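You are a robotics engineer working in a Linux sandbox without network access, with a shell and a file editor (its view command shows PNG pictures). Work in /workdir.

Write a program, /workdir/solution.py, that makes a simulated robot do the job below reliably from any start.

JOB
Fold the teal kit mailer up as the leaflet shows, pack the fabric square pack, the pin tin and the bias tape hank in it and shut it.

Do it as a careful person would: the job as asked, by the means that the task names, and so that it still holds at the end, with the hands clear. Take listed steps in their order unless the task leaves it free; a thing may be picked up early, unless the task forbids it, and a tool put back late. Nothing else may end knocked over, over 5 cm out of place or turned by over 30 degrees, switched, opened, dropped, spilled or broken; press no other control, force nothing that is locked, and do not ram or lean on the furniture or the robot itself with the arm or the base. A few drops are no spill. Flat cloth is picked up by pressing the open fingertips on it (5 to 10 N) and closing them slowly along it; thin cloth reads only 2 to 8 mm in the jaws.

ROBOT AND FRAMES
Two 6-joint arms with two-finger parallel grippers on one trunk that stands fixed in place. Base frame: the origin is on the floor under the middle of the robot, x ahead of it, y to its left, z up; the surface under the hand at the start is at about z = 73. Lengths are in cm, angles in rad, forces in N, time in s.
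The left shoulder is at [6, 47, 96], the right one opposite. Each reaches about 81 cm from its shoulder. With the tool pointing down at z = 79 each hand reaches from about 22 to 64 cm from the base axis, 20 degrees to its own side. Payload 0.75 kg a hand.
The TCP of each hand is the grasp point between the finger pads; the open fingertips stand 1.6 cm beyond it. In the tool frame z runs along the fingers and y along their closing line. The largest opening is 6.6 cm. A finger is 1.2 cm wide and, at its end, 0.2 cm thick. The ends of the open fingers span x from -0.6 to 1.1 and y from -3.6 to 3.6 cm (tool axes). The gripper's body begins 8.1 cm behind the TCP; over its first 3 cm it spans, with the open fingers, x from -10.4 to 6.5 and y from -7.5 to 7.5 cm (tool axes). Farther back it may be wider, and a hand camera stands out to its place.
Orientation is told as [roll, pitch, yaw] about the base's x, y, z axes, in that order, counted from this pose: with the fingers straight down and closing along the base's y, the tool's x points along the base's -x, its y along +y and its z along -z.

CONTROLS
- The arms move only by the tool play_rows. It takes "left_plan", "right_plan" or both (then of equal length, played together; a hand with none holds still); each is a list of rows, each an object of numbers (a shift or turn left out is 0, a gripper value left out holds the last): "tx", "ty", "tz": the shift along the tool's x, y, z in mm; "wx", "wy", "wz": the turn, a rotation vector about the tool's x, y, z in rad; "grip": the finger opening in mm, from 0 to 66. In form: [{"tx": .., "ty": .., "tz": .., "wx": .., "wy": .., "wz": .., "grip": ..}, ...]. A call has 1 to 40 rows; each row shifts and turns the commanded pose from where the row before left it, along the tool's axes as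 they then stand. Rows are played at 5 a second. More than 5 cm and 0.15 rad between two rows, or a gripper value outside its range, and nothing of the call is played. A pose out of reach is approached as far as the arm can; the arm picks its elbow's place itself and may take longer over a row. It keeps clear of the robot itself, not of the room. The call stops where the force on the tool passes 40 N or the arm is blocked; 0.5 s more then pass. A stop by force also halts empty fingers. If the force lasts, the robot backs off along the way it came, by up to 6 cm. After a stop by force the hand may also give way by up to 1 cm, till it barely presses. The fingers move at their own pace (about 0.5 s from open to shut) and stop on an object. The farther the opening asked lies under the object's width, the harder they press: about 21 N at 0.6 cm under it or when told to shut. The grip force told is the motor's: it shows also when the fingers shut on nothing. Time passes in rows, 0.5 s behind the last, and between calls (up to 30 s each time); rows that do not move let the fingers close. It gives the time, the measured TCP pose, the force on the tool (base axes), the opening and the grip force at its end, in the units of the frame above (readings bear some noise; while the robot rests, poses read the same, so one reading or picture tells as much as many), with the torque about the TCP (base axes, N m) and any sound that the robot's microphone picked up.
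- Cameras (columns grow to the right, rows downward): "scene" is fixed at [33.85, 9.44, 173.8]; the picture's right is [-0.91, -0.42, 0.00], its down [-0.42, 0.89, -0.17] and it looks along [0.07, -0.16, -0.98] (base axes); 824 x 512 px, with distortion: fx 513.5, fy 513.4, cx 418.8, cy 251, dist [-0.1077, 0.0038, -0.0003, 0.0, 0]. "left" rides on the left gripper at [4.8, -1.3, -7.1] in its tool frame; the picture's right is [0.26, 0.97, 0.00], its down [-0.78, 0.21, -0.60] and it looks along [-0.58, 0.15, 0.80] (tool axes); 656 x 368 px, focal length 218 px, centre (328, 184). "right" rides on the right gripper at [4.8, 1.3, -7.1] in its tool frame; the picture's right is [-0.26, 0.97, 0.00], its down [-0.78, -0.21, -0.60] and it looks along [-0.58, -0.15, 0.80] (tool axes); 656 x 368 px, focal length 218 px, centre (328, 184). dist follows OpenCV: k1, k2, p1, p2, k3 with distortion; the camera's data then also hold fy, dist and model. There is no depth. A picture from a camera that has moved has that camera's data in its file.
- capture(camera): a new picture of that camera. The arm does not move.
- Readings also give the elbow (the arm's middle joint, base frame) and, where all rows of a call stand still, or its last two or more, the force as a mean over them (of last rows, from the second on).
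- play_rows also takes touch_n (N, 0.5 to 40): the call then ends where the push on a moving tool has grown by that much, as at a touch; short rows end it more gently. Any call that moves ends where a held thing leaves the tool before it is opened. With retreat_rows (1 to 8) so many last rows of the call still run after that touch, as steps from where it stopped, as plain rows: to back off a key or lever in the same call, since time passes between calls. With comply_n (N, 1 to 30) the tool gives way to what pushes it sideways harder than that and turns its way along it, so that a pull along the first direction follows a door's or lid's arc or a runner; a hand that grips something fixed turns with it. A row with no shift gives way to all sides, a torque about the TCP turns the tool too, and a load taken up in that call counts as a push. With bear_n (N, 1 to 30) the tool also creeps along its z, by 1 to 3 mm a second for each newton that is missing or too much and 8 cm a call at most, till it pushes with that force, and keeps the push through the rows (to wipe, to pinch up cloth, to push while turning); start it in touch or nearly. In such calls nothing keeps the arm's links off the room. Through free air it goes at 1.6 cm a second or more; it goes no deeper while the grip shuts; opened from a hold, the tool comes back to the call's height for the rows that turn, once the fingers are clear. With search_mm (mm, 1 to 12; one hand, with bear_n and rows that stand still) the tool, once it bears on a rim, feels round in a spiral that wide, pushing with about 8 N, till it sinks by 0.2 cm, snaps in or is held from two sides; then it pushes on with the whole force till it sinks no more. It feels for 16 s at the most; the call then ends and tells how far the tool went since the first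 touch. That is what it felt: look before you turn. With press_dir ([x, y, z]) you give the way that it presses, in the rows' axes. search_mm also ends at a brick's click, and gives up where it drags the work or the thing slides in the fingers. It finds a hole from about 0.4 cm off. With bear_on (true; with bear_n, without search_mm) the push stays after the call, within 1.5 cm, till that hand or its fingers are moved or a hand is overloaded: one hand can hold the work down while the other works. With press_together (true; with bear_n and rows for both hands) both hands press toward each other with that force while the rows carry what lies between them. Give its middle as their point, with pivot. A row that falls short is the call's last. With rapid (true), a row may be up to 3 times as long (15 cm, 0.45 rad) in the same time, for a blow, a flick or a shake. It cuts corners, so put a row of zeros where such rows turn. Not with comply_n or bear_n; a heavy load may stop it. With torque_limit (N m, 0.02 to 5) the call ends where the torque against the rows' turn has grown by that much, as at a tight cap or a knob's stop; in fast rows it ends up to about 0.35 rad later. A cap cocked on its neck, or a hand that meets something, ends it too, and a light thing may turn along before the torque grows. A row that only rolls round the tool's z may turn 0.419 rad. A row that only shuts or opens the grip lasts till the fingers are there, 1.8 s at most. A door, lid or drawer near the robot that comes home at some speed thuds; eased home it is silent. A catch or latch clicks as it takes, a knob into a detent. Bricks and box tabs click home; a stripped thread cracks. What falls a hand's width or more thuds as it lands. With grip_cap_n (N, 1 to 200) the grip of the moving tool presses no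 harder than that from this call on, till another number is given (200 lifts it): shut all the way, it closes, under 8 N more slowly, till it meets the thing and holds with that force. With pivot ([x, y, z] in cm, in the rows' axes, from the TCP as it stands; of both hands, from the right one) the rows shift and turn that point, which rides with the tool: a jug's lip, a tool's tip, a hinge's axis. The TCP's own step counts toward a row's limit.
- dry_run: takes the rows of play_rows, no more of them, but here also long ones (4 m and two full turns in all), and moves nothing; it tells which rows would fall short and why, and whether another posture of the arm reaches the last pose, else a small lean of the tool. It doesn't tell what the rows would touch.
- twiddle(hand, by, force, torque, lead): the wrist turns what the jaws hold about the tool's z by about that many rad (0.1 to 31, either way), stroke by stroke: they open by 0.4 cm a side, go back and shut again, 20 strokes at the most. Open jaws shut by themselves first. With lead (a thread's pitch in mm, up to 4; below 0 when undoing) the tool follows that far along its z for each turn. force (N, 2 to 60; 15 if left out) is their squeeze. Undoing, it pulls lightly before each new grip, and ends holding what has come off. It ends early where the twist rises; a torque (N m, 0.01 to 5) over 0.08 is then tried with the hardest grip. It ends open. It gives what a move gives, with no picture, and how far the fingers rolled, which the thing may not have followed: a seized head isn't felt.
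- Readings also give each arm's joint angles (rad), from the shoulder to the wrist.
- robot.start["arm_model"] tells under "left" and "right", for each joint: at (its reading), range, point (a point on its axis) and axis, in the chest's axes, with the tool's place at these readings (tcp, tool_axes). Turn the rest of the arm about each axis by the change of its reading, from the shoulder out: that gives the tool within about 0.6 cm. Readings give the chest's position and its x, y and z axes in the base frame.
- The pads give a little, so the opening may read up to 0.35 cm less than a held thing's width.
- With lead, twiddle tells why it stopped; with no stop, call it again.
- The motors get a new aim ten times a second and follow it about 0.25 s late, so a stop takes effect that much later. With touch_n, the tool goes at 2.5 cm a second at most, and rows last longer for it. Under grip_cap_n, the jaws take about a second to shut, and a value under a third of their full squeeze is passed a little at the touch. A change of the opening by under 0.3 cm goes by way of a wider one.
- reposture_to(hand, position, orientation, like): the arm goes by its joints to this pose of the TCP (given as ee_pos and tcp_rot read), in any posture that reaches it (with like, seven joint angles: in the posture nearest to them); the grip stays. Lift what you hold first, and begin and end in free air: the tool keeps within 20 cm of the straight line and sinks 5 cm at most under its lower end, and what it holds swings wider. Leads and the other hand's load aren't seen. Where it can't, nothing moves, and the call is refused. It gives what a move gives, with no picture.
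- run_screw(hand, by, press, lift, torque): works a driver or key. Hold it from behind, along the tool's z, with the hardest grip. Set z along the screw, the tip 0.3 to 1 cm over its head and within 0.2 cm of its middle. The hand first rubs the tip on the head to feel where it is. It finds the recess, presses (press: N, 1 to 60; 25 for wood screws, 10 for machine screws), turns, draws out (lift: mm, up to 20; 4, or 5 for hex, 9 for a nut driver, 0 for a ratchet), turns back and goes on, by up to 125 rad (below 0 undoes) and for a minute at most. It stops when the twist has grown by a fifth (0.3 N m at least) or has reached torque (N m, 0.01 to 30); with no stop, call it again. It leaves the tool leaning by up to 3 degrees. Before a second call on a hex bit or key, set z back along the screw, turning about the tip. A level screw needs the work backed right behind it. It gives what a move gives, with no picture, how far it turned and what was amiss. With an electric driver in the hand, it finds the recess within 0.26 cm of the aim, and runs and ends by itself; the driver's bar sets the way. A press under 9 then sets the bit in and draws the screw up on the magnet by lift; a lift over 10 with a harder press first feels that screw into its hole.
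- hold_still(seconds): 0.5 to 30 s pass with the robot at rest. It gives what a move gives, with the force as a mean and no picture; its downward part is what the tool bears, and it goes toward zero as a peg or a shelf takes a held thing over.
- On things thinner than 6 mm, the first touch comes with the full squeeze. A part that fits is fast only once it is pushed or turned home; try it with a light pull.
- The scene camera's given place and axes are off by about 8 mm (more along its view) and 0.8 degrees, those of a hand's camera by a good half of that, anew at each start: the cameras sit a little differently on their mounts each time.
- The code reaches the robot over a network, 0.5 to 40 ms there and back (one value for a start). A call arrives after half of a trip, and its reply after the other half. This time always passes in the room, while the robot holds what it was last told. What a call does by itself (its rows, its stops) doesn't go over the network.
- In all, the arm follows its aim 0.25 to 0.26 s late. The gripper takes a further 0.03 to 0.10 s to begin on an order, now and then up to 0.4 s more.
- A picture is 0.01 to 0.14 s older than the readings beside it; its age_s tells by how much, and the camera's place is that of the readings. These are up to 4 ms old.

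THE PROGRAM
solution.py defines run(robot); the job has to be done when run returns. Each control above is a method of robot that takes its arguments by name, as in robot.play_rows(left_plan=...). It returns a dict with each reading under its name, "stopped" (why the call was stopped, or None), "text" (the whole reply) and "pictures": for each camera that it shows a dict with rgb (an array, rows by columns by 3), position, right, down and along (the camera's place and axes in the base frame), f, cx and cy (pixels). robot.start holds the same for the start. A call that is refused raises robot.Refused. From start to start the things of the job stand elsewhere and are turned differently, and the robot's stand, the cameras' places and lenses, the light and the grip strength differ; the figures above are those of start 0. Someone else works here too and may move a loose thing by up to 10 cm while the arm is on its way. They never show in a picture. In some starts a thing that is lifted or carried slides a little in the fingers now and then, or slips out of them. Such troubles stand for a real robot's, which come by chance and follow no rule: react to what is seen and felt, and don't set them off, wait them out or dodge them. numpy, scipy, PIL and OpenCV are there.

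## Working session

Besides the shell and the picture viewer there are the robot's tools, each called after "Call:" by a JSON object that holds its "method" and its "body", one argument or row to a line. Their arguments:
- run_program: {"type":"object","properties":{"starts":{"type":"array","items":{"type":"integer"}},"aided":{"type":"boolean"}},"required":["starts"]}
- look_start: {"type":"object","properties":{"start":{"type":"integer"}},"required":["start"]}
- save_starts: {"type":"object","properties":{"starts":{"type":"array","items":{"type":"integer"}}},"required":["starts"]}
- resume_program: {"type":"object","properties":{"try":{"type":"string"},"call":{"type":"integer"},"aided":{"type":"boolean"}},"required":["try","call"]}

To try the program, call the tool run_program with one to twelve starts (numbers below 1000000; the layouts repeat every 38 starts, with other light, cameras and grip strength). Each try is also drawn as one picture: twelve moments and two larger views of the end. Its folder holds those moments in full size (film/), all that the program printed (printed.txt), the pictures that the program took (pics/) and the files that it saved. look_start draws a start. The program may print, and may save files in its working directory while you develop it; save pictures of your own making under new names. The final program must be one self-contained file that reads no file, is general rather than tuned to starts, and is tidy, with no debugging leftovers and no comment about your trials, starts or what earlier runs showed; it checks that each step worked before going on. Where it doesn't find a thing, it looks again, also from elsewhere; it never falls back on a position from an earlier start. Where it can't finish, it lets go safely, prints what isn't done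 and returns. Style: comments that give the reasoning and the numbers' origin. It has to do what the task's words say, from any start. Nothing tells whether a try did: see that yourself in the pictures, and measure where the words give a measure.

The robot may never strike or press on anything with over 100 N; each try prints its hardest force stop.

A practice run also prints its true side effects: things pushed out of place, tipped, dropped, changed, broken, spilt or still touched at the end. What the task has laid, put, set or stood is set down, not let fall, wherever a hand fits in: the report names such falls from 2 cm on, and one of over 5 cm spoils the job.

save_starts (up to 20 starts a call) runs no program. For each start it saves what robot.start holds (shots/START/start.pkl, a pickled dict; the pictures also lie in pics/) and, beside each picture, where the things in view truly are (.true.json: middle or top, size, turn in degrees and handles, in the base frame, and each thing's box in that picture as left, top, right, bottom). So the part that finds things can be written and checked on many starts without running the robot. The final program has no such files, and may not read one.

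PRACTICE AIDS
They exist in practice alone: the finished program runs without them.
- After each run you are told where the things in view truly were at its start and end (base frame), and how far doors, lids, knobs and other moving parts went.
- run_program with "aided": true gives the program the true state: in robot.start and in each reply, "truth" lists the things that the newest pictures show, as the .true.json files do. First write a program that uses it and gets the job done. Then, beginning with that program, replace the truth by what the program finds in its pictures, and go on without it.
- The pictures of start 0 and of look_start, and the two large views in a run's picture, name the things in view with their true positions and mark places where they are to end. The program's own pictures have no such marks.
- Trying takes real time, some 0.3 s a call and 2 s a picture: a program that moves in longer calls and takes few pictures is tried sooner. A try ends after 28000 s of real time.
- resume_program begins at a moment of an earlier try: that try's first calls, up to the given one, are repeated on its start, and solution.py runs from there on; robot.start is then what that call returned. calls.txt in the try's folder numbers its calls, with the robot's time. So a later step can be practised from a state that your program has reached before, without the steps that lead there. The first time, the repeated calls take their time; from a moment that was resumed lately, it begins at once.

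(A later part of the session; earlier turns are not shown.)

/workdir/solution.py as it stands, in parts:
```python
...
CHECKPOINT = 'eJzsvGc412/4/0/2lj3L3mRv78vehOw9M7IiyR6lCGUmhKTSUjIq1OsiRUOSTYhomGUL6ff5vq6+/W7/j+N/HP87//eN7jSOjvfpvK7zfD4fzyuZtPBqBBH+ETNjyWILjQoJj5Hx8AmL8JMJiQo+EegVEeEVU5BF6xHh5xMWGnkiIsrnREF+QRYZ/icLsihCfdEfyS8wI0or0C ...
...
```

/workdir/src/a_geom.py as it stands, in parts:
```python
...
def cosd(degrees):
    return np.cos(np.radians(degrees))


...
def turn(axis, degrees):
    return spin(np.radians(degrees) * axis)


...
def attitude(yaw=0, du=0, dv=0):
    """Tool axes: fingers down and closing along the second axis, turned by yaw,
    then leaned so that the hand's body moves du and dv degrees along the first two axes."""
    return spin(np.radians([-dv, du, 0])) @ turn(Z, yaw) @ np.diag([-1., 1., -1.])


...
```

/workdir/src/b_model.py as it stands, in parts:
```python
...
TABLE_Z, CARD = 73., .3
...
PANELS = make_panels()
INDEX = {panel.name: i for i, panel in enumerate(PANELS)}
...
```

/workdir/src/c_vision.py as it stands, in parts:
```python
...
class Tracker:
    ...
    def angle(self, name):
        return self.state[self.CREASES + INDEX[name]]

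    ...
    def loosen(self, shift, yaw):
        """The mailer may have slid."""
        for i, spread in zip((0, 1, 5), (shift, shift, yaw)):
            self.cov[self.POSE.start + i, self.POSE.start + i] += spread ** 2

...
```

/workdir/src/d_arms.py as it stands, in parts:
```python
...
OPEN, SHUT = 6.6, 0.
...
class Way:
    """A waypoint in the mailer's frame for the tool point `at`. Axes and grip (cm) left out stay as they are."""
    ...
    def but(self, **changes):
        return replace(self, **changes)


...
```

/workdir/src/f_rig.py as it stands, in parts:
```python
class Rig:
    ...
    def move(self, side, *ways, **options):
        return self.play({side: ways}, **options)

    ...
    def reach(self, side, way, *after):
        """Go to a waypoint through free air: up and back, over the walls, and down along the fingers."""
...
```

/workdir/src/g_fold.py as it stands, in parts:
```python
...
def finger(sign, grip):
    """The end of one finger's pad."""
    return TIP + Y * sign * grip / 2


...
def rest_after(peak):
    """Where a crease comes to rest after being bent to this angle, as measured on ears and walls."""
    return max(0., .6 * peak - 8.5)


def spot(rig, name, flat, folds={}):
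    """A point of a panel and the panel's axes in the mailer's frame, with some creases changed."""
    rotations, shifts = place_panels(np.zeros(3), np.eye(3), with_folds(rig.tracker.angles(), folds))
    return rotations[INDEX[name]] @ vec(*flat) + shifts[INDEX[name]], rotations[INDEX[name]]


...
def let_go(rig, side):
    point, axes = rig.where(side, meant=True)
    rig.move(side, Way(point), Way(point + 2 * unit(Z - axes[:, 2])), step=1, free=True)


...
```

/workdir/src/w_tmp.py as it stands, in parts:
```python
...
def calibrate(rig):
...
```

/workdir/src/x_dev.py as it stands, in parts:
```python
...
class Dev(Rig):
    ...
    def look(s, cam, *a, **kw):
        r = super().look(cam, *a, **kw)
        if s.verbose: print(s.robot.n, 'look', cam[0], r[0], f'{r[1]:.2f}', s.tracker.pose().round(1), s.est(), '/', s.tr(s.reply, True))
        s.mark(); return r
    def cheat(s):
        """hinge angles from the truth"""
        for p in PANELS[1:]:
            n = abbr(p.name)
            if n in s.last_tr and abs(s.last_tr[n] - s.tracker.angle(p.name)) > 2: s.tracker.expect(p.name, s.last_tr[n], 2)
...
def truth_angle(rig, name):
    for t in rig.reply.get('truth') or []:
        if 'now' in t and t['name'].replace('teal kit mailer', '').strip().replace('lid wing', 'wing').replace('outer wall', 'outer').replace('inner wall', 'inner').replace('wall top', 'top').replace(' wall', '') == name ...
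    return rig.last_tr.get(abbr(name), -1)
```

```bash
cd /workdir; cat src/e_plan.py src/f_rig.py src/g_fold.py
```

```text
# ---------------------------------------------------------------- keeping clear

def hand_spheres(side, grip):
    """The hand as spheres in its tool frame: x, y, z, radius, the room that each is to keep, and its finger.
    The sizes are those of the gripper's outline in the pictures."""
    spheres = []
    for sign in (1, -1):
        for depth in (.5, 1.5, 2.6, 4, 5.6, 7.5):
            radius, half_width = .1 + .2 * min(depth, 6.5), .5 + .34 * min(depth, 6.5)
            spheres += [(TIP[0] + k * (half_width - radius), sign * (grip / 2 + radius), TIP[2] - depth,
                         radius, .3, sign) for k in (-1, 0, 1)]
    spheres += [(x, y, -8.9, 1.8, 1.2, 0) for x in (-1.2, 1.6) for y in (-6, -3, 0, 3, 6)]  # the fingers' rail
    spheres += [(4.7, -1.3 * SIDES[side], -8.2, 2, 1, 0),                                     # the camera
                (-8.5, 0, -11.8, 3.3, 1, 0), (-4.5, 0, -12.3, 1.9, 1, 0)]                    # the empty mount
    spheres += [(0, 0, z, 3.4, 1, 0) for z in (-13, -17, -21)]                               # the wrist
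    return np.array(spheres)


def arm_spheres(side, tcp, axes, grip):
    """The hand's and the forearm's spheres in the base frame, and the joint angles."""
    joints = inverse(side, tcp, axes)
    elbow, wrist = forward(side, joints)[2][2:4]
    hand = hand_spheres(side, grip)
    hand[:, :3] = tcp + hand[:, :3] @ axes.T
    return np.vstack([hand, [(*(wrist + k * (elbow - wrist)), 3.5, 1, 0) for k in (.2, .4, .6)]]), joints


class Block:
    """An upright box that the hands and the mailer keep clear of."""

    def __init__(self, middle, half, yaw=0.):
        self.middle, self.half, self.axes = vec(*middle), vec(*half), turn(Z, yaw)

    def distance(self, points):
        beyond = np.abs((points - self.middle) @ self.axes) - self.half
        return np.linalg.norm(np.maximum(beyond, 0), axis=-1) + np.minimum(beyond.max(-1), 0)


PLATE = Block((0, 0, 81), (18, 60, 2))  # the board that carries the arms
RIM_NORMALS = np.array([np.resize(p.normals, (10, 3)) for p in PANELS])
RIM_OFFSETS = np.array([np.resize((p.corners * p.normals).sum(1), 10) for p in PANELS])


def panel_distances(placed, points):
    """From each panel to each point."""
    flat = (points - placed[1][:, None]) @ placed[0]
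    beyond = (RIM_NORMALS @ flat.transpose(0, 2, 1) - RIM_OFFSETS[..., None]).max(1)
    return np.hypot(np.maximum(beyond, 0), flat[..., 2] - CARD / 2) - CARD / 2


class Planner:
    """Turns the hand at each waypoint, and shifts the loose ones, till it is clear of everything and in reach."""

    def __init__(self, side, frame, angles, blocks, other=None):
        self.side, self.frame, self.angles, self.blocks, self.other = side, frame, angles, blocks, other

    def misfit(self, way, placed, change):
        """By how much each sphere (cm) and each joint (0.1 rad) lacks room."""
        origin, basis = self.frame
        axes = basis @ spin(change[:3]) @ way.axes
        tcp = origin + basis @ (way.point + 10 * change[3:]) - axes @ way.at
        spheres, joints = arm_spheres(self.side, tcp, axes, way.grip)
        centres, (radius, room, finger) = spheres[:, :3], spheres[:, 3:].T
        distances = np.min([panel_distances(state, centres) for state in placed], 0)
        working = (finger != 0) & (finger * way.at[1] >= 0)
        distances[np.ix_([INDEX[name] for name in way.touching], working)] = np.inf
        nearest = np.min([distances.min(0), centres[:, 2] - TABLE_Z, *(b.distance(centres) for b in self.blocks)], 0)
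        if self.other is not None:
            apart = cdist(centres, self.other[:, :3]) - self.other[:, 3] - 1
            nearest = np.minimum(nearest, apart.min(1))
        lack = (radius + room - nearest) * (way.loose or np.linalg.norm(centres - tcp - axes @ way.at, axis=1) > 1)
        stretch = np.linalg.norm(tcp - HAND * axes[:, 2] - shoulder(self.side)) - LONGEST_SPAN
        limits = 10 * (JOINT_RESERVE - np.minimum(joints - JOINT_LOW, JOINT_HIGH - joints))
        return np.maximum(np.r_[lack, limits, stretch], 0)

    def refine(self, ways, sweep=(), rounds=12):
        """Damped Gauss-Newton over all waypoints. Returns the new ones and the lack that remains.
        sweep lists more states of the creases that all of them must be clear of."""
        swept = [place_panels(*self.frame, with_folds(self.angles, folds)) for folds in sweep]
        placed = [[place_panels(*self.frame, with_folds(self.angles, way.folds))] + swept for way in ways]
        count = len(ways)
        # Two penalties keep the change small and even: on itself and on its steps from one waypoint to the next.
        firmness = np.ravel([[30 / way.slack] * 3 + [1 if way.loose else 1e3] * 3 for way in ways])
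        steps = np.kron(np.diff(np.eye(count), axis=0), np.diag([3.] * 3 + [1.] * 3))
        prior = np.diag(firmness ** 2) + steps.T @ steps

        def misfits(changes):
            return np.array([self.misfit(*k) for k in zip(ways, placed, changes.reshape(-1, 6))])

        changes, damping = np.zeros(6 * count), 3.
        lack = misfits(changes)
        for _ in range(rounds):
            normal, gradient = prior.copy(), prior @ changes
            for i in np.flatnonzero(lack.any(1)):
                part = slice(6 * i, 6 * i + (6 if ways[i].loose else 3))
                slopes = np.array([self.misfit(ways[i], placed[i], changes[6 * i:6 * i + 6] + nudge) - lack[i]
                                   for nudge in .003 * np.eye(6)[:part.stop - part.start]]) / .003
                normal[part, part] += slopes @ slopes.T
                gradient[part] += slopes @ lack[i]
            for _ in range(4):
                tried = changes - np.linalg.solve(normal + damping * np.eye(len(normal)), gradient)
                tried_lack = misfits(tried)
                gain = (lack ** 2).sum() + changes @ prior @ changes - (tried_lack ** 2).sum() - tried @ prior @ tried
                damping *= .5 if gain > 0 else 5
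                if gain > 0:
                    changes, lack = tried, tried_lack
                    break
            if gain < .003:
                break
        return [way.but(point=way.point + 10 * change[3:], axes=spin(change[:3]) @ way.axes)
                for way, change in zip(ways, changes.reshape(-1, 6))], lack


def with_folds(angles, folds):
    angles = angles.copy()
    for name, angle in folds.items():
        angles[INDEX[name]] = angle
    return angles


class Rig:
    """Both arms and the cameras. Waypoints are in the mailer's frame as last seen."""

    def __init__(self, robot):
        self.robot, self.reply, self.tracker = robot, robot.start, Tracker()
        self.arms = {side: Arm(side, robot.start, self.tracker) for side in SIDES}
        self.blocks, self.lack = [PLATE], None

    def take(self, reply):
        self.reply = reply
        for side, arm in self.arms.items():
            arm.read = read_joints(side, reply)
        return reply

    def play(self, paths, step=3., free=False, frame=None, **options):
        """Move the hands along their waypoints together. Returns whether they got through.
        free says that they end in free air, where any miss is an error of the believed aim."""
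        frame = frame or self.tracker.frame()
        steps = {side: self.arms[side].expand(ways, frame, step) for side, ways in paths.items()}
        count = max(map(len, steps.values()))
        for first in range(0, count, 40):
            plans = {side + '_plan': [self.arms[side].row(*todo[min(k, len(todo) - 1)])
                                      for k in range(first, min(count, first + 40))] for side, todo in steps.items()}
            reply = self.take(self.robot.play_rows(**plans, **options))
            short = [side for side in paths if reply['stopped'] or f'{side} hand out of reach' in reply['text']]
            for arm in (self.arms[side] for side in short):  # the controller starts anew from where it is
                arm.goal = arm.aim = arm.read
                arm.push = np.zeros(3)
            if short:
                return False
        if free:
            for arm in (self.arms[side] for side in paths):
                far = np.linalg.norm(arm.error()) > .6
                arm.aim = arm.aim + (1 if far else .6) * (arm.read - arm.goal)
        return True

    def move(self, side, *ways, **options):
        return self.play({side: ways}, **options)

    def swing(self, side, way, frame=None):
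        """Waypoints straight to way that turn the wrist's joints evenly, clear of their limits and of a flip."""
        arm, (origin, basis) = self.arms[side], frame or self.tracker.frame()
        tcp, axes = arm.pose()
        start, goal_axes = basis.T @ (tcp + axes @ way.at - origin), basis @ way.axes
        first = inverse(side, tcp, axes)
        last = inverse(side, origin + basis @ way.point - goal_axes @ way.at, goal_axes)
        count = int(np.ceil(max(.1, np.abs(last - first)[3:].max()) / .45))
        return [Way(start + share * (way.point - start), basis.T @ forward(side, first + share * (last - first))[1],
                    way.grip, way.at) for share in np.arange(1, count + 1) / count]

    def travel(self, side, way, *after, frame=None):
        return self.move(side, *self.swing(side, way, frame), *after, frame=frame, free=True)

    def spheres(self, side, ways=None):
        """The room that an arm takes up now, or all along these waypoints."""
        if ways is None:
            return arm_spheres(side, *self.arms[side].pose(), self.arms[side].grip)[0]
        origin, basis = self.tracker.frame()
        return np.vstack([arm_spheres(side, origin + basis @ (way.point - way.axes @ way.at), basis @ way.axes,
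                                      way.grip)[0] for way in ways])

    def plan(self, side, ways, other=None, sweep=()):
        """These waypoints, made clear of the room, the mailer and the spheres of the other arm."""
        planner = Planner(side, self.tracker.frame(), self.tracker.angles(), self.blocks, other)
        ways, self.lack = planner.refine(ways, sweep)
        return ways

    def reach(self, side, way, *after):
        """Go to a waypoint through free air: up and back, over the walls, and down along the fingers."""
        arm, (start, axes) = self.arms[side], self.where(side, way.at, meant=True)
        first = inverse(side, *arm.pose())
        origin, basis = self.tracker.frame()
        last = inverse(side, origin + basis @ (way.point - way.axes @ way.at), basis @ way.axes)
        length = np.linalg.norm(way.point - start) + 6 * np.abs(last - first)[3:].max()
        corners = [start, start + min(length / 4, 6) * unit(Z - axes[:, 2]),
                   way.point + min(length / 4, 6) * unit(Z - way.axes[:, 2]), way.point]
        ways = []
        for share in np.linspace(0, 1, 4 + int(length / 3))[1:]:
            # Turning the wrist's joints evenly keeps them clear of their limits and of a flip.
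            turned = np.clip((share - .12) / .76, 0, 1)
            ways.append(Way([np.interp(share, (0, .2, .8, 1), k) for k in zip(*corners)],
                            basis.T @ forward(side, first + turned * (last - first))[1],
                            arm.grip if share < .3 else way.grip, way.at, loose=True))
        ends = [ways[0].but(point=start, axes=axes, loose=False, slack=.1), way.but(slack=.1)]
        ways = self.plan(side, [ends[0], *ways[:-1], ends[1]], self.spheres(OTHER[side]))
        return self.move(side, *ways[1:], *after, free=True)

    def where(self, side, at=TIP, meant=False):
        """A tool point and the tool's axes in the mailer's frame."""
        arm, (origin, basis) = self.arms[side], self.tracker.frame()
        tcp, axes = arm.pose(arm.goal if meant else arm.read)
        return basis.T @ (tcp + axes @ at - origin), basis.T @ axes

    def view(self, camera):
        return View(camera, {**self.reply, **self.robot.capture(camera=camera)})

    def look(self, camera):
        return self.tracker.update(self.view(camera))


# ---------------------------------------------------------------- folding

WALLS = {'back': 1, 'front': -1}
CREASE_STIFFNESS = 2.3  # N cm per rad and cm of crease
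WIDE = 6.2  # an opening that leaves the fingers room to give either way


def finger(sign, grip):
    """The end of one finger's pad."""
    return TIP + Y * sign * grip / 2


def tip_drop(axes):
    """How far the lowest corner of a fingertip, 1.2 by 0.2 cm, lies under its middle."""
    return .55 * abs(axes[2, 0]) + .2 * abs(axes[2, 1])


def rest_after(peak):
    """Where a crease comes to rest after being bent to this angle, as measured on ears and walls."""
    return max(0., .6 * peak - 8.5)


def spot(rig, name, flat, folds={}):
    """A point of a panel and the panel's axes in the mailer's frame, with some creases changed."""
    rotations, shifts = place_panels(np.zeros(3), np.eye(3), with_folds(rig.tracker.angles(), folds))
    return rotations[INDEX[name]] @ vec(*flat) + shifts[INDEX[name]], rotations[INDEX[name]]


def graze(rig, way, name, flat, gap=0., face=-1):
    """The waypoint whose working finger, with its tip over this point of a panel, lies against that face of it."""
    point, axes = spot(rig, name, (*flat, CARD / 2 * (1 + face)), way.folds)
    depth = np.arange(0, 6.6, .2)[:, None]
    outline = np.vstack([np.hstack([k * (.55 + .34 * depth), sign * (.2 + .4 * depth), -depth])
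                         for k in (1, -1) for sign in ((np.sign(way.at[1]), 0) if way.at[1] else (1, -1))])
    outline = outline @ way.axes.T @ axes
    over = ((outline + (*flat, 0)) @ RIM_NORMALS[INDEX[name]].T - RIM_OFFSETS[INDEX[name]]).max(1) < 0
    depth = (-face * outline[over | (np.tile(depth[:, 0], 4) == 0), 2]).max()
    return way.but(point=point + face * (depth + gap) * axes[:, 2])


def crease_force(rig, name, angle, lever):
    """The push (N) that holds a panel at this angle."""
    panel = PANELS[INDEX[name]]
    length = np.ptp([corner @ panel.axis for corner in panel.corners if panel.on_crease(corner)])
    return CREASE_STIFFNESS * length * np.radians(angle - max(rig.tracker.angle(name), rest_after(angle))) / lever


def hold(rig, side, places, work, force=24):
    """Press the mailer down at the first of these places that is clear of all that the other hand's work sweeps."""
    s, options = SIDES[side], []
    swept, sweep = rig.spheres(OTHER[side], work[::2]), [way.folds for way in work[::2]]
    for rank, place in enumerate(places):
        for yaw, du in ((0, -15), (60 * s, 0), (-60 * s, -15)):
            way = Way((*place, CARD + .3), attitude(yaw, du, 42 * s), SHUT, touching=('base', side + ' outer'), slack=60)
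            options.append((rig.plan(side, [way], swept, sweep)[0], rig.lack.max() + .15 * rank))
    way, lack = min(options, key=lambda option: option[1])
    print('hold', way.point[:2], '%.1f' % lack, way.axes[:, 2].round(1), way.axes[:, 0].round(1))
    way = way.but(point=(*way.point[:2], CARD + tip_drop(way.axes)))
    rig.reach(side, way.but(point=way.point + Z))
    rig.move(side, way, way.but(push=-force * Z), step=.5)


def let_go(rig, side):
    point, axes = rig.where(side, meant=True)
    rig.move(side, Way(point), Way(point + 2 * unit(Z - axes[:, 2])), step=1, free=True)


def butt(rig, side, way, inward):
    """Set a fingertip on the table and slide it against a cut edge. Returns where it has got to.
    It is kept pressed down, since a tip that rises by 0.15 cm rides over the edge."""
    edge = way.but(point=(*way.point[:2], tip_drop(way.axes) + .05))
    before = edge.but(point=edge.point - .45 * inward)
    rig.reach(side, before.but(point=before.point + 2 * Z), before.but(point=before.point + .7 * Z))
    rig.move(side, before, before.but(push=-7 * Z), step=.4)
    edge.point[2] = rig.where(side, way.at)[0][2]
    hard = edge.but(push=18 * inward - 10 * Z)  # the table's friction takes half of it
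    rig.move(side, edge.but(push=8 * inward - 8 * Z), hard, hard, step=.25)
    return rig.where(side, way.at)[0]


def ear_pry_ways(rig, side, wall):
    s, ear = SIDES[side], f'{side} {wall} ear'
    flat = vec(WALLS[wall] * 9, s * 14.13, CARD / 2)
    return [Way(spot(rig, ear, flat, {ear: angle})[0], attitude(0, 0, 52 * s), WIDE, finger(s, WIDE),
                spot(rig, ear, flat, {ear: angle})[1] @ (-9 * s * Y), {ear: angle}, (ear,), 12)
            for angle in range(0, 33, 4)]


def pry(rig, side, ways):
    """Lift a flat panel by the friction of a fingertip on its edge, so that it stays ajar."""
    inward = unit(ways[0].push)
    shift = butt(rig, side, ways[0].but(push=(0, 0, 0)), inward) - ways[0].point
    ways = [way.but(point=way.point + shift) for way in ways]
    rig.move(side, *ways)
    rig.move(side, ways[-1].but(point=ways[-1].point - 2 * inward, push=(0, 0, 0)), step=1)


def wall_way(rig, side, wall, angle, across=7.9, gap=0.):
    """The lower finger under a wall's end. Behind the back wall the hand rolls, to keep the lid between its fingers."""
    s, k, ear = SIDES[side], WALLS[wall], f'{side} {wall} ear'
    roll = np.interp(angle, (25, 85), (0, 90)) if wall == 'back' else 0
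    way = Way(Z, attitude(0, 0, 54 * s) @ turn(Z, s * roll), WIDE, finger(s, WIDE),
              folds={wall: angle}, touching=(wall, ear, side + ' wing'))
    way = graze(rig, way, wall, (k * 10.6, s * across), gap)
    way.point[2] = max(way.point[2], .3)
    if not gap:
        way.push = max(0, crease_force(rig, wall, angle, 5)) * spot(rig, wall, Z, way.folds)[1][:, 2]
    return way


def wall_ways(rig, side, wall, peak):
    """In under the ear, round with the wall to the peak, back to its new rest and out again."""
    start, rest = rig.tracker.angle(wall), rest_after(peak)
    if start < 15:  # the tip stops at the ear's root till the wall has been lifted
        ways = [wall_way(rig, side, wall, start, across, .1) for across in (15.5, 13, 11, 9.3)]
        ways += [wall_way(rig, side, wall, angle, 9.3) for angle in (12, 24)]
        start = 30
    else:
        ways = [wall_way(rig, side, wall, start, across, gap) for across, gap in ((16, .5), (13, .5), (10, .6), (7.9, .3))]
    ways += [wall_way(rig, side, wall, angle) for angle in np.linspace(start, peak, 2 + int((peak - start) / 12))]
    ways += [wall_way(rig, side, wall, angle).but(push=ways[-1].push * (angle - rest) / (peak - rest))
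             for angle in np.linspace(peak, rest, 2 + int((peak - rest) / 15))[1:]]
    return ways + [wall_way(rig, side, wall, rest, across, .5) for across in (7.9, 11, 14, 17)]
```

```bash
cd /workdir; cat src/w_tmp.py src/x_dev.py exp/common.py exp/e13.py build.py
```

```text
BASE = (np.zeros(3), np.eye(3))
def calibrate(rig):
    T = rig.tracker
    v = View('scene', rig.robot.start); T.search_pose(v, np.arange(-45, 46, 3)); T.update(v)
    for h in ('right', 'left'): T.update(View(h, rig.robot.start))
    park = {h: Way((30, 40 * s if s < 0 else 30, 96), attitude(), OPEN) for h, s in SIDES.items()}
    rig.play({h: [w] for h, w in park.items()}, frame=BASE, free=True); rig.look('scene')
    c = T.frame()[0]
    for h, s in (('right', -1), ('left', 1)):
        for p, a in (((2, 12, 11), (0, 0, 35)), ((6, 10, 7), (70, 0, 10)), ((4, 14, 6), (-80, -10, 35)), ((3, 14, 6), (0, 15, 0))):
            R = attitude(a[0] * s, a[1], a[2] * s); q = c + vec(*p) * [1, s, 1]
            while joint_margin(h, q - R @ TIP, R) < .1 and np.linalg.norm((q - shoulder(h))[:2]) > 45: q = q + unit((shoulder(h) - q) * [1, 1, 0])
            rig.travel(h, Way(q, R), frame=BASE); rig.look(h)
        rig.travel(h, park[h], frame=BASE)
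# ================= development only
import pickle, base64, zlib
np.set_printoptions(precision=2, suppress=True, linewidth=200)
def abbr(n): return ''.join(w[0] for w in n.split()).upper()
class Counter:
    def __init__(s, robot): s.r = robot; s.n = 0; s.start = robot.start; s.Refused = robot.Refused; s.log = []
    def __getattr__(s, k):
        def f(**kw):
            s.n += 1; r = getattr(s.r, k)(**kw); return r
        return f
class Dev(Rig):
    verbose = strict = True
    def __init__(s, robot):
        super().__init__(Counter(robot)); s.last_tr = {}; s.views = []; s.saved = {}
        if CHECKPOINT:
            s.robot.n, s.tracker.state, s.tracker.cov, arms, extra = pickle.loads(zlib.decompress(base64.b64decode(CHECKPOINT)))
            for h in SIDES: s.arms[h].__dict__.update(arms[h])
            s.__dict__.update(extra)
    def take(s, r):
        return super().take(r)
    def mark(s, name=''):
        if name: print('==', name, 'call', s.robot.n)
        extra = {k: v for k, v in s.__dict__.items() if k not in ('robot', 'reply', 'tracker', 'arms', 'last_tr', 'views', 'saved', 'verbose', 'lack', 'blocks')}
        s.saved[s.robot.n] = base64.b64encode(zlib.compress(pickle.dumps((s.robot.n, s.tracker.state, s.tracker.cov, {h: {k: v for k, v in a.__dict__.items() if k != 'tracker'} for h, a in s.arms.items()}, extra)))).decode()
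    def dump(s):
        pickle.dump(s.saved, open('marks.pkl', 'wb')); pickle.dump(s.views, open('views.pkl', 'wb'))
    def tr(s, r, full=False):
        o = ''
        for t in r.get('truth') or []:
            n = t['name'].replace('teal kit mailer', '').strip()
            if 'now' in t:
                n = abbr(n.replace('lid wing', 'wing').replace('outer wall', 'outer').replace('inner wall', 'inner').replace('wall top', 'top').replace(' wall', ''))
                if abs(t['now'] - s.last_tr.get(n, 0)) > 1.5 or (full and abs(t['now']) > 1.5): o += f"{n}={t['now']:.0f} "; s.last_tr[n] = t['now']
            elif n == '':
                b = vec(*t['centre'], (t['yaw'] + 270) % 360 - 180, t['tilt'])
                if full or np.abs((b - s.last_tr.get('box', 0)) * [1, 1, 1, .15, .15]).max() > .16: o += f"|{b[0]:.1f} {b[1]:.1f} {b[2] - 73.1:.1f} y{b[3]:.0f} t{b[4]:.0f}| "; s.last_tr['box'] = b
        return o
    def play(s, paths, *a, **kw):
        ok = super().play(paths, *a, **kw); r = s.reply; B = s.tracker.frame()[1]
        notes = [l[:150] for l in r['text'].split('\n') if not any(k in l for k in ('ee_pos', 'tcp_rot', 'ft_force', 'moment', 'grip_w', 'finger_f', 'joint angles', 'joints allow', 'elbow:', 'chest', 'mean force', 'stops so far')) and not l.startswith('t: ')]
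        if s.verbose or notes or not ok:
            for h, w in paths.items():
                at = w[-1].at; f = lambda v, n=1: ','.join(f'{k:.{n}f}' for k in v)
                print(s.robot.n, h[0], f(s.where(h, at)[0]), 'e', f(B.T @ s.arms[h].error(at)), 'F', f(B.T @ vec(*r[h + '_ft_force']), 0), f"g{r[h + '_grip_width']:.2f}", *notes, s.tr(r)); notes = []
        s.mark()
        if not ok and s.strict: raise Unfinished('short')
        return ok
    def plan(s, *a, **k):
        w = super().plan(*a, **k); report(s, w); return w
    def view(s, cam):
        s.reply = {**s.reply, **s.robot.capture(camera=cam)}; v = View(cam, s.reply); s.views.append((s.robot.n, cam, {k: x for k, x in v.data.items() if k != 'rgb'}, {k: x for k, x in s.reply.items() if k != 'pictures'}, s.tracker.state.copy(), s.tracker.cov.astype(np.float32))); return v
    def est(s): return ' '.join(f"{abbr(p.name)}={s.tracker.angle(p.name):.0f}" + (f"~{s.tracker.doubt(p.name):.0f}" if s.tracker.doubt(p.name) > 3 else '') for p in PANELS[1:] if abs(s.tracker.angle(p.name)) > 1.5)
    def look(s, cam, *a, **kw):
        r = super().look(cam, *a, **kw)
        if s.verbose: print(s.robot.n, 'look', cam[0], r[0], f'{r[1]:.2f}', s.tracker.pose().round(1), s.est(), '/', s.tr(s.reply, True))
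        s.mark(); return r
    def cheat(s):
        """hinge angles from the truth"""
        for p in PANELS[1:]:
            n = abbr(p.name)
            if n in s.last_tr and abs(s.last_tr[n] - s.tracker.angle(p.name)) > 2: s.tracker.expect(p.name, s.last_tr[n], 2)
def run(robot):
    rig = Dev(robot)
    try: experiment(rig)
    except Unfinished as e: print('UNFINISHED', e)
    finally: rig.dump()
def truth_angle(rig, name):
    for t in rig.reply.get('truth') or []:
        if 'now' in t and t['name'].replace('teal kit mailer', '').strip().replace('lid wing', 'wing').replace('outer wall', 'outer').replace('inner wall', 'inner').replace('wall top', 'top').replace(' wall', '') == name: return t['now']
    return rig.last_tr.get(abbr(name), -1)

PARTS = ['f+'] * 18 + ['f-'] * 18 + ['rail'] * 10 + ['cam', 'mount', 'stalk'] + ['wrist'] * 3 + ['arm'] * 3 + ['j%d' % k for k in range(1, 7)] + ['span']
def report(rig, ways):
    L = rig.lack
    if L.max() > .6 and len(ways) > 1:
        o = {}
        for i, j in zip(*np.nonzero(L > .6)): o[PARTS[j]] = max(o.get(PARTS[j], (0,)), (L[i, j], i))
        print('   lack', *[f'{k}:{x:.1f}@{i}/{len(L)}' for k, (x, i) in o.items()])
def run_ways(rig, h, ways, n=4, step=1.):
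    rig.reach(h, ways[0])
    for i in range(1, len(ways), n): rig.move(h, *ways[i:i + n], step=step)
def wall(rig, name, peak, place, h='right'):
    o = OTHER[h]; ear = f'{h} {name} ear'; rig.mark(name)
    work = rig.plan(h, wall_ways(rig, h, name, peak)); hold(rig, o, place, work)
    for k in range(4):
        if rig.tracker.angle(ear) > 6: break
        if hasattr(rig, 'm'):
            j = rig.J[INDEX[ear] - 1]; rig.m.qpos_spring[j] = rig.d.qpos[j] = .17
        else: pry(rig, h, rig.plan(h, ear_pry_ways(rig, h, name), rig.spheres(o)))
        rig.cheat(); rig.tracker.loosen(.3, 1); rig.look(h)
    run_ways(rig, h, rig.plan(h, wall_ways(rig, h, name, peak), rig.spheres(o)))
    rig.cheat(); rig.tracker.loosen(.5, 3); rig.look('scene'); let_go(rig, o)
def experiment(rig):
    rig.verbose = False
    if not CHECKPOINT: calibrate(rig)
    rig.verbose = True
    wall(rig, 'back', 75, [(0, 2), (-2, 4), (-2, 6)])
    wall(rig, 'back', 105, [(-2, 5), (-3, 7.5)])
    wall(rig, 'back', 135, [(-2, 7.5), (-4, 7.5)])
"""build.py exp [run call]: solution.py = library + dev hooks + experiment"""
import sys,glob,pickle
src=''.join(open(f).read() for f in sorted(glob.glob('/workdir/src/[a-w]_*.py')))
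cp=''
if len(sys.argv)>2:
    cp=pickle.load(open(glob.glob(f'/workdir/runs/{sys.argv[2]}*')[0]+'/marks.pkl','rb'))[int(sys.argv[3])]
src+=f'CHECKPOINT = {cp!r}\n'+open('/workdir/src/x_dev.py').read()+open('/workdir/exp/common.py').read()+open(f'/workdir/exp/{sys.argv[1]}.py').read()
compile(src,'s','exec'); open('/workdir/solution.py','w').write(src)
```

Call:
{"method": "resume_program", "body": {
  "try": "033_start12",
  "call": 20,
  "aided": true
}}

```text
start 12: the program ran to its end; ended at 97 s after 28 calls; force stops 1, the hardest at 40 N; side effects: kit box is still touched; kit box right back ear is still touched; picture: runs/042_start12/film.png
truly, at the start (base frame, cm): teal kit mailer middle [38.2, -12.3, 73.1], turned -102.0 degrees; fabric square pack middle [55.6, 26.0, 74.2], turned 121.0 degrees; teal kit mailer inside top [38.6, -12.4, 73.3], turned -102.0 degrees; pin tin middle [48.5, 22.8, 74.2], turned 112.0 degrees; bias tape hank middle [42.2, 18.7, 74.2], turned 120.0 degrees; teal kit mailer front wall middle [29.6, -10.5, 73.1], turned to 0.0 degrees (shut 90.0, open 0.0); notions tray middle [49.0, 22.6, 73.6], turned 117.0 degrees; teal kit mailer left front ear middle [32.1, 0.7, 73.1], turned to -0.0 degrees (shut 90.0, open 0.0); teal kit mailer left outer wall middle [40.8, -0.1, 73.1], turned to -0.0 degrees (shut 90.0, open 0.0); teal kit mailer right front ear middle [27.3, -21.7, 73.1], turned to -0.0 degrees (shut 90.0, open 0.0); teal kit mailer left inner wall middle [42.3, 6.6, 73.1], turned to 0.0 degrees (shut 90.0, open 0.0); teal kit mailer back wall middle [46.8, -14.2, 73.1], turned to -0.0 degrees (shut 90.0, open 0.0); teal kit mailer right outer wall middle [35.5, -24.6, 73.1], turned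 to -0.0 degrees (shut 90.0, open 0.0); teal kit mailer left wall top middle [41.6, 3.3, 73.1], turned to 0.0 degrees (shut 90.0, open 0.0); teal kit mailer left back ear middle [49.1, -2.9, 73.1], turned to 0.0 degrees (shut 90.0, open 0.0); teal kit mailer right wall top middle [34.8, -28.0, 73.1], turned to 0.0 degrees (shut 90.0, open 0.0)
truly, at the end (base frame, cm): teal kit mailer middle [38.2, -12.3, 73.1], turned -102.0 degrees; fabric square pack middle [55.6, 26.0, 74.2], turned 121.0 degrees; teal kit mailer inside top [38.6, -12.4, 73.3], turned -102.0 degrees; pin tin middle [48.5, 22.8, 74.2], turned 112.0 degrees; bias tape hank middle [42.2, 18.7, 74.2], turned 120.0 degrees; teal kit mailer right back ear middle [44.3, -25.3, 73.8], turned to 15.7 degrees (shut 90.0, open 0.0); teal kit mailer right lid wing middle [53.1, -26.2, 73.2], turned to -0.0 degrees (shut 90.0, open 0.0); teal kit mailer back wall middle [46.8, -14.1, 73.2], turned to 0.0 degrees (shut 90.0, open 0.0); teal kit mailer front wall middle [29.6, -10.5, 73.2], turned to 0.0 degrees (shut 90.0, open 0.0); teal kit mailer left outer wall middle [40.8, -0.1, 73.2], turned to 0.0 degrees (shut 90.0, open 0.0); teal kit mailer left back ear middle [49.1, -2.9, 73.2], turned to 0.0 degrees (shut 90.0, open 0.0); teal kit mailer left front ear middle [32.1, 0.7, 73.2], turned to 0.0 degrees (shut 90.0, open 0.0); teal kit mailer lid middle [55.2, -15.9, 73.2], turned to -0.0 degrees (shut 90.0, open 0.0); teal kit mailer right outer wall middle [35.6, -24.5, 73.2], turned to 0.0 degrees (shut 90.0, open 0.0); teal kit mailer left wall top middle [41.5, 3.3, 73.2], turned to -0.0 degrees (shut 90.0, open 0.0); teal kit mailer right wall top middle [34.9, -27.9, 73.2], turned to -0.0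 degrees (shut 90.0, open 0.0)
truly, parts that move: teal kit mailer front wall turns from 90 (shut) to 0 (open) degrees: 0 at the start, 0 to 0 on the way, 0 at the end; teal kit mailer left front ear turns from 90 (shut) to 0 (open) degrees: -0 at the start, -0 to -0 on the way, 0 at the end; teal kit mailer left outer wall turns from 90 (shut) to 0 (open) degrees: -0 at the start, -0 to -0 on the way, 0 at the end; teal kit mailer right front ear turns from 90 (shut) to 0 (open) degrees: -0 at the start, -0 to -0 on the way, 0 at the end; teal kit mailer left inner wall turns from 90 (shut) to 0 (open) degrees: 0 at the start, 0 to 0 on the way, -0 at the end; teal kit mailer back wall turns from 90 (shut) to 0 (open) degrees: -0 at the start, -0 to 0.1 on the way, 0 at the end; teal kit mailer right outer wall turns from 90 (shut) to 0 (open) degrees: -0 at the start, -0 to -0 on the way, 0 at the end; teal kit mailer left wall top turns from 90 (shut) to 0 (open) degrees: 0 at the start, 0 to 0 on the way, -0 at the end
== back call 20
hold [0. 2.] 0.0 [ 0.2 -0.7 -0.7] [-0.4  0.6 -0.7]
21 l 0.3,2.2,1.9 e 0.3,0.2,0.2 F -8,6,7 g0.04 |38.2 -12.3 0.0 y-12 t0| 
22 l 0.3,2.1,0.6 e 0.3,0.1,-0.1 F 6,-2,28 g0.04 
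23 r 9.1,-14.3,1.3 e 0.1,0.2,0.4 F -5,-3,5 g6.19 
24 r 8.9,-14.5,0.3 e -0.1,0.1,0.1 F 5,2,12 g6.04 
25 r 9.0,-14.2,0.4 e 0.0,-0.1,0.1 F -9,-14,10 g6.21 
26 r 8.4,-12.9,2.8 e -0.7,0.5,-0.3 F 6,1,-7 g6.19 
27 r 8.8,-15.4,3.2 e -0.2,0.0,0.1 F 7,3,-6 g6.19 
28 look r 162 0.99 [ 38.1 -12.  -11.6]  / |38.2 -12.3 0.0 y-12 t0| 
29 r 9.0,-14.5,0.9 e 0.0,0.1,0.0 F -6,-3,4 g6.19 
30 r 9.0,-14.6,0.3 e -0.0,0.0,0.0 F 4,-1,14 g5.99 
31 r 9.1,-14.3,0.3 e 0.1,-0.2,0.1 F -8,-12,13 g6.20 
32 r 8.4,-13.1,2.9 e -0.7,0.5,-0.2 F 8,2,-6 g6.17 
33 r 8.9,-15.4,3.0 e -0.2,0.1,-0.0 F 7,3,-7 g6.17 
34 look r 161 0.99 [ 38.1 -12.  -11.6]  / |38.2 -12.3 0.0 y-12 t0| 
35 r 8.9,-14.7,1.0 e -0.1,-0.1,0.1 F -5,-3,5 g6.17 
36 r 8.9,-14.6,0.3 e -0.1,-0.0,0.1 F 2,-1,14 g5.98 
37 r 9.1,-14.3,0.3 e 0.1,-0.1,0.0 F -7,-16,15 g6.18 
38 r 9.0,-13.8,2.5 e -0.1,-0.3,-0.6 F 6,-3,-7 g6.23 RBE=24 
39 r 9.1,-15.4,2.9 e 0.0,0.0,-0.1 F 7,3,-7 g6.19 RBE=5 
40 look r 156 0.99 [ 38.1 -11.9 -11.6] RBE=5 / |38.2 -12.3 0.0 y-12 t0| RBE=5 
41 r 9.1,-14.5,0.8 e 0.1,0.1,-0.1 F -6,-3,5 g6.19 
42 r 9.0,-14.5,0.3 e 0.0,0.0,0.1 F -0,2,13 g5.97 
43 r 8.7,-13.6,0.4 e -0.3,0.6,0.0 F -4,-7,8 g6.24 RBE=8 
44 r 8.0,-12.5,2.7 e -0.6,0.2,-0.3 F 6,2,-9 g6.20 RBE=37 
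45 r 8.6,-14.9,3.1 e -0.0,-0.2,0.0 F 7,3,-6 g6.18 RBE=14 
46 look r 159 0.98 [ 38.1 -11.9 -11.6] RBE=15 / |38.2 -12.3 0.0 y-12 t0| RBE=14 
47 r 10.5,-15.5,0.4 e -0.1,-0.0,0.1 F -9,-3,7 g6.17 
48 r 11.6,-11.5,0.3 e -0.0,0.0,-0.0 F 2,2,-2 g6.15 stopped in row 8 (right hand): the force on the tool passed its limit at 40 N (the readings are from after the stop); the commanded pose is now the me RBE=16 
UNFINISHED short
```

View /workdir/runs/042_start12/film.png

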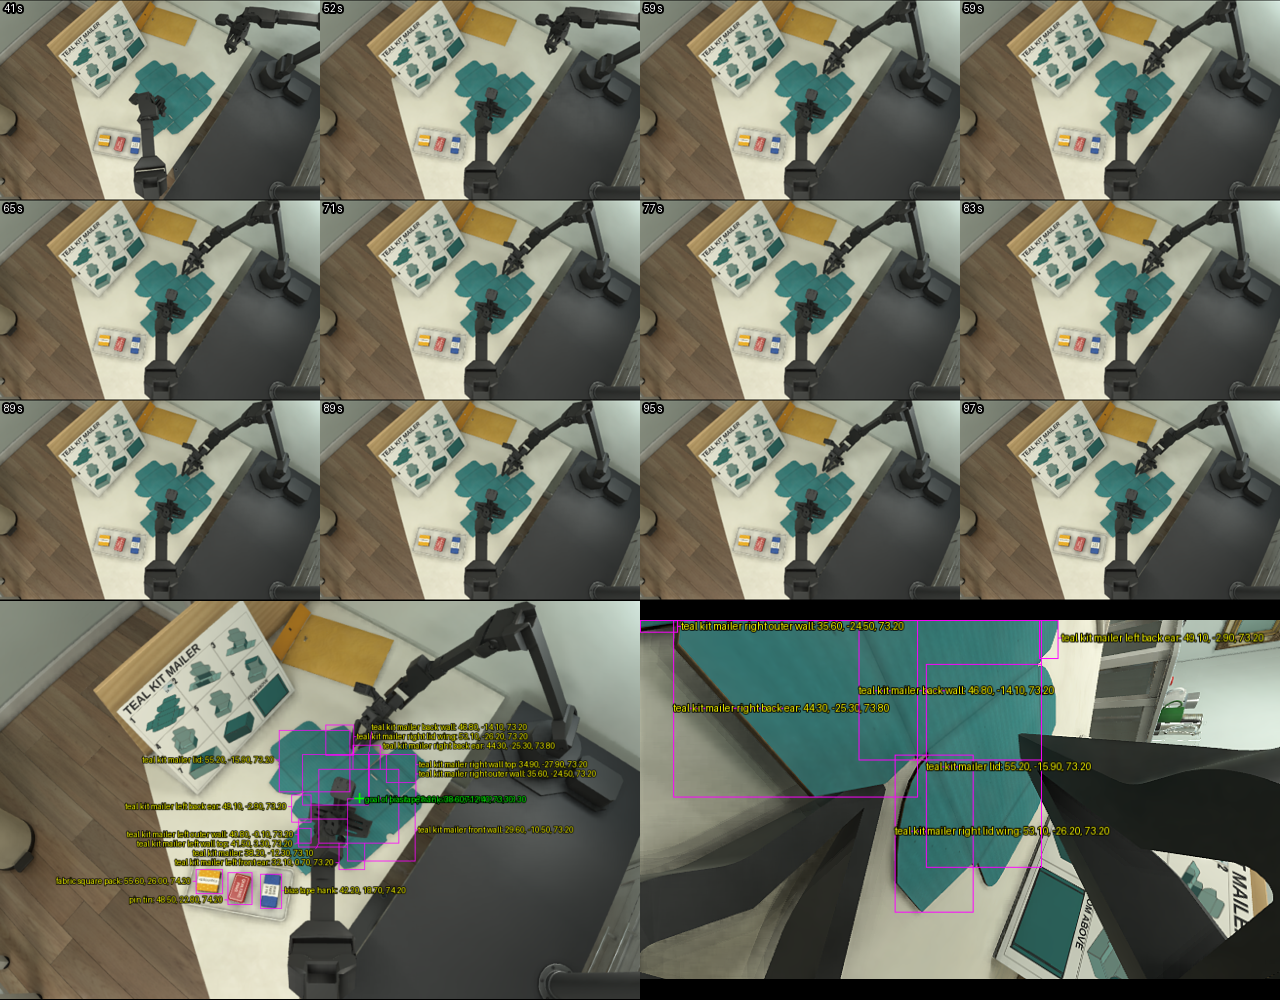

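View /workdir/start0/pics/000_scene.png

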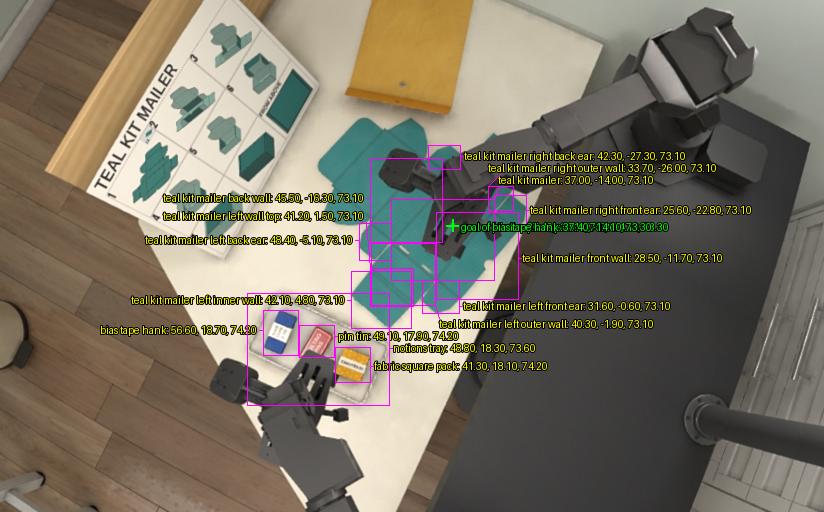

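```bash
cd /workdir; cat > exp/e14.py <<'E'
def straddle(rig, h, name, point, yaw, sign, width, lean, cap=8, press=14, first=True, chunk=3):
    axis = PANELS[INDEX[name]].axis; R = attitude(yaw); a0 = -2.8 if first else 0
    w = min(OPEN, width + .7)
    way = Way((*point, CARD), turn(axis, a0) @ R, w, finger(sign, w))
    rig.reach(h, way.but(point=way.point + 2 * Z), way.but(point=way.point + .6 * Z))
    rig.move(h, way, way.but(push=-press * Z), step=.4)
    way = way.but(push=-press * Z, grip=0, at=finger(sign, width))
    rig.move(h, *[way] * 6, grip_cap_n=cap)
    ways = [way.but(axes=turn(axis, a) @ R) for a in np.linspace(a0, lean, 1 + int((lean - a0) / 4))[1:]]
    for i in range(0, len(ways), chunk): rig.move(h, *ways[i:i + chunk])
    rig.look(h)
    rest = rest_after(truth_angle(rig, name)) - rig.tracker.angle(name) * (not first)
    rig.move(h, ways[-1].but(axes=turn(axis, lean / 2) @ R))
    rig.move(h, *[way.but(axes=turn(axis, lean / 2) @ R, grip=OPEN, at=finger(sign, OPEN), push=(0, 0, 0), point=way.point + .3 * Z)] * 2)
    let_go(rig, h); rig.cheat(); rig.tracker.loosen(.5, 3); rig.look(h)
def experiment(rig):
    rig.verbose = False
    if not CHECKPOINT: calibrate(rig)
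    rig.verbose = True
    straddle(rig, 'right', 'front', (-5.55, -4), 90, -1, 6.2, 52)
    a = rig.tracker.angle('front')
    straddle(rig, 'right', 'front', (-5.3, -4), 90, -1, 6.2 * cosd(a) + .5, 50, 12, first=a < 5)
E
python build.py e14 033 20
```

```text
(no output)
```

Call:
{"method": "resume_program", "body": {
  "try": "033_start12",
  "call": 20,
  "aided": true
}}

```text
start 12: the program ran to its end; ended at 79 s after 25 calls; force stops 0; side effects: none; picture: runs/043_start12/film.png
truly, at the start (base frame, cm): teal kit mailer middle [38.2, -12.3, 73.1], turned -102.0 degrees; fabric square pack middle [55.6, 26.0, 74.2], turned 121.0 degrees; teal kit mailer inside top [38.6, -12.4, 73.3], turned -102.0 degrees; pin tin middle [48.5, 22.8, 74.2], turned 112.0 degrees; bias tape hank middle [42.2, 18.7, 74.2], turned 120.0 degrees; teal kit mailer front wall middle [29.6, -10.5, 73.1], turned to 0.0 degrees (shut 90.0, open 0.0); notions tray middle [49.0, 22.6, 73.6], turned 117.0 degrees; teal kit mailer left front ear middle [32.1, 0.7, 73.1], turned to -0.0 degrees (shut 90.0, open 0.0); teal kit mailer left outer wall middle [40.8, -0.1, 73.1], turned to -0.0 degrees (shut 90.0, open 0.0); teal kit mailer right front ear middle [27.3, -21.7, 73.1], turned to -0.0 degrees (shut 90.0, open 0.0); teal kit mailer left inner wall middle [42.3, 6.6, 73.1], turned to 0.0 degrees (shut 90.0, open 0.0); teal kit mailer back wall middle [46.8, -14.2, 73.1], turned to -0.0 degrees (shut 90.0, open 0.0); teal kit mailer right outer wall middle [35.5, -24.6, 73.1], turned to -0.0 degrees (shut 90.0, open 0.0); teal kit mailer left wall top middle [41.6, 3.3, 73.1], turned to 0.0 degrees (shut 90.0, open 0.0); teal kit mailer left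 back ear middle [49.1, -2.9, 73.1], turned to 0.0 degrees (shut 90.0, open 0.0); teal kit mailer right wall top middle [34.8, -28.0, 73.1], turned to 0.0 degrees (shut 90.0, open 0.0)
truly, at the end (base frame, cm): teal kit mailer middle [38.4, -12.1, 73.2], turned -102.0 degrees; fabric square pack middle [55.6, 26.0, 74.2], turned 121.0 degrees; teal kit mailer inside top [38.7, -12.2, 73.3], turned -102.0 degrees; pin tin middle [48.5, 22.8, 74.2], turned 112.0 degrees; bias tape hank middle [42.2, 18.7, 74.2], turned 120.0 degrees; teal kit mailer front wall middle [30.3, -10.3, 74.9], turned to 35.0 degrees (shut 90.0, open 0.0); teal kit mailer right front ear middle [28.0, -21.6, 74.9], turned to 0.0 degrees (shut 90.0, open 0.0); teal kit mailer right outer wall middle [35.7, -24.3, 73.2], turned to 0.5 degrees (shut 90.0, open 0.0); teal kit mailer right wall top middle [35.0, -27.7, 73.2], turned to -0.0 degrees (shut 90.0, open 0.0); teal kit mailer left front ear middle [32.9, 0.9, 74.9], turned to 0.0 degrees (shut 90.0, open 0.0); teal kit mailer back wall middle [47.0, -13.9, 73.2], turned to -0.0 degrees (shut 90.0, open 0.0); teal kit mailer right inner wall middle [34.2, -31.0, 73.2], turned to -0.0 degrees (shut 90.0, open 0.0); teal kit mailer right back ear middle [44.4, -25.1, 73.2], turned to 0.0 degrees (shut 90.0, open 0.0); teal kit mailer left outer wall middle [41.0, 0.1, 73.2], turned to 0.3 degrees (shut 90.0, open 0.0); teal kit mailer left wall top middle [41.7, 3.6, 73.2], turned to -0.1 degrees (shut 90.0, open 0.0); teal kit mailer left back ear middle [49.3, -2.7, 73.2], turned to 0.1 degrees (shut 90.0, open 0.0)
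truly, parts that move: teal kit mailer front wall turns from 90 (shut) to 0 (open) degrees: 0 at the start, 0 to 73.7 on the way, 35 at the end; teal kit mailer left front ear turns from 90 (shut) to 0 (open) degrees: -0 at the start, -0 to -0 on the way, 0 at the end; teal kit mailer left outer wall turns from 90 (shut) to 0 (open) degrees: -0 at the start, -0 to 0.3 on the way, 0.3 at the end; teal kit mailer right front ear turns from 90 (shut) to 0 (open) degrees: -0 at the start, -0 to -0 on the way, 0 at the end; teal kit mailer left inner wall turns from 90 (shut) to 0 (open) degrees: 0 at the start, 0 to 0 on the way, 0 at the end; teal kit mailer back wall turns from 90 (shut) to 0 (open) degrees: -0 at the start, -0.1 to -0 on the way, -0 at the end; teal kit mailer right outer wall turns from 90 (shut) to 0 (open) degrees: -0 at the start, -0 to 0.5 on the way, 0.5 at the end; teal kit mailer left wall top turns from 90 (shut) to 0 (open) degrees: 0 at the start, -0.1 to 0 on the way, -0.1 at the end
21 r -5.5,-4.1,1.1 e 0.0,-0.1,0.2 F 0,1,4 g6.59 |38.2 -12.3 0.0 y-12 t0| 
22 r -5.5,-4.1,0.5 e 0.1,-0.1,0.2 F 0,-3,25 g6.60 
23 r -5.9,-4.1,0.4 e -0.3,-0.1,0.1 F -8,-13,26 g6.07 |38.0 -12.2 0.1 y-12 t0| 
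24 r -5.8,-4.0,0.4 e -0.2,-0.0,0.1 F -7,-11,24 g6.08 F=12 
25 r -5.7,-4.0,0.5 e -0.2,0.0,0.2 F -8,-11,25 g6.07 F=25 
26 r -5.6,-3.9,0.5 e -0.1,0.1,0.2 F -6,-10,24 g6.05 F=37 
27 r -5.6,-3.9,0.5 e -0.1,0.1,0.2 F -8,-9,24 g6.03 F=50 
28 r -5.6,-3.9,0.5 e -0.0,0.1,0.2 F -8,-11,24 g6.02 F=54 
29 look r 0 0.00 [ 38.1 -12.  -12. ]  / |38.0 -12.2 0.0 y-12 t0| F=54 
30 r -5.7,-4.0,0.5 e -0.2,0.0,0.2 F 2,1,14 g6.02 F=28 
31 r -5.8,-3.6,0.7 e -0.3,0.4,0.1 F -1,-2,-6 g6.61 F=23 
32 r -8.0,-3.8,4.1 e 0.1,0.2,0.1 F -1,-0,-5 g6.61 
33 look r 0 0.00 [ 38.1 -12.  -12. ] F=23 / |38.1 -12.2 0.1 y-12 t0| F=23 
34 r -5.4,-4.1,1.0 e -0.1,-0.1,0.1 F 0,1,3 g6.61 
35 r -5.3,-4.3,0.5 e -0.0,-0.3,0.2 F -1,-0,26 g6.58 
36 r -5.3,-4.2,0.5 e 0.0,-0.2,0.2 F -7,-10,26 g5.90 
37 r -5.2,-4.2,0.4 e 0.1,-0.2,0.1 F -6,-12,24 g5.81 F=36 
38 r -5.3,-4.1,0.4 e 0.0,-0.1,0.1 F -7,-11,23 g5.45 F=48 
39 r -5.3,-4.1,0.3 e 0.0,-0.1,-0.0 F -8,-11,23 g5.43 F=61 
40 r -5.3,-4.1,0.2 e 0.0,-0.1,-0.1 F -7,-10,22 g5.38 F=74 
41 look r 1 0.50 [ 38.1 -12.  -12. ] F=23 / |38.1 -12.1 0.0 y-12 t0| F=74 
42 r -5.3,-4.1,0.4 e -0.0,-0.1,0.1 F 3,3,12 g5.33 F=49 
43 r -5.4,-3.8,0.7 e -0.1,0.2,0.1 F 0,0,-5 g6.58 |38.4 -12.1 0.1 y-12 t0| F=35 
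44 r -7.9,-3.9,3.9 e -0.0,0.1,-0.0 F -1,-1,-5 g6.58 
45 look r 0 0.00 [ 38.1 -12.  -12. ] F=35 / |38.4 -12.1 0.1 y-12 t0| F=35
```

```bash
cd /workdir; cat > exp/e15.py <<'E'
def pinch_way(rig, name, flat, angle, R90, grip=0., push=(0, 0, 0), **k):
    p = PANELS[INDEX[name]]
    return Way(spot(rig, name, (*flat, CARD / 2), {name: angle})[0], turn(p.axis, angle - 90) @ R90, grip, push=push, folds={name: angle}, **k)
def experiment(rig):
    h = 'right'; R = attitude(90); flat = (-8.3, -3)
    a = rig.tracker.angle('front')
    w = pinch_way(rig, 'front', flat, a, R, 4.).but(axes=pinch_way(rig, 'front', flat, 60, R).axes)
    w = w.but(point=w.point + w.axes[:, 1] * .8)
    rig.reach(h, w.but(point=w.point - 5 * w.axes[:, 2]), w)
    rig.move(h, *[pinch_way(rig, 'front', flat, x, R, g) for x, g in ((45, 3), (52, 2), (58, 1), (60, 0), (60, 0), (60, 0))], grip_cap_n=200)
    for x in (75, 90, 105, 120, 130, 138): rig.move(h, pinch_way(rig, 'front', flat, x, R, push=-7 * Z), step=.5)
    rig.move(h, *[pinch_way(rig, 'front', flat, x, R, push=-4 * Z) for x in range(130, 70, -8)])
    w = pinch_way(rig, 'front', flat, 74, R, 4.)
    rig.move(h, w, w, w.but(point=w.point - 7 * w.axes[:, 2]), free=True)
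    rig.cheat(); rig.tracker.loosen(1, 4); rig.look(h); rig.look('scene')
E
python build.py e15 043 45
```

```text
(no output)
```

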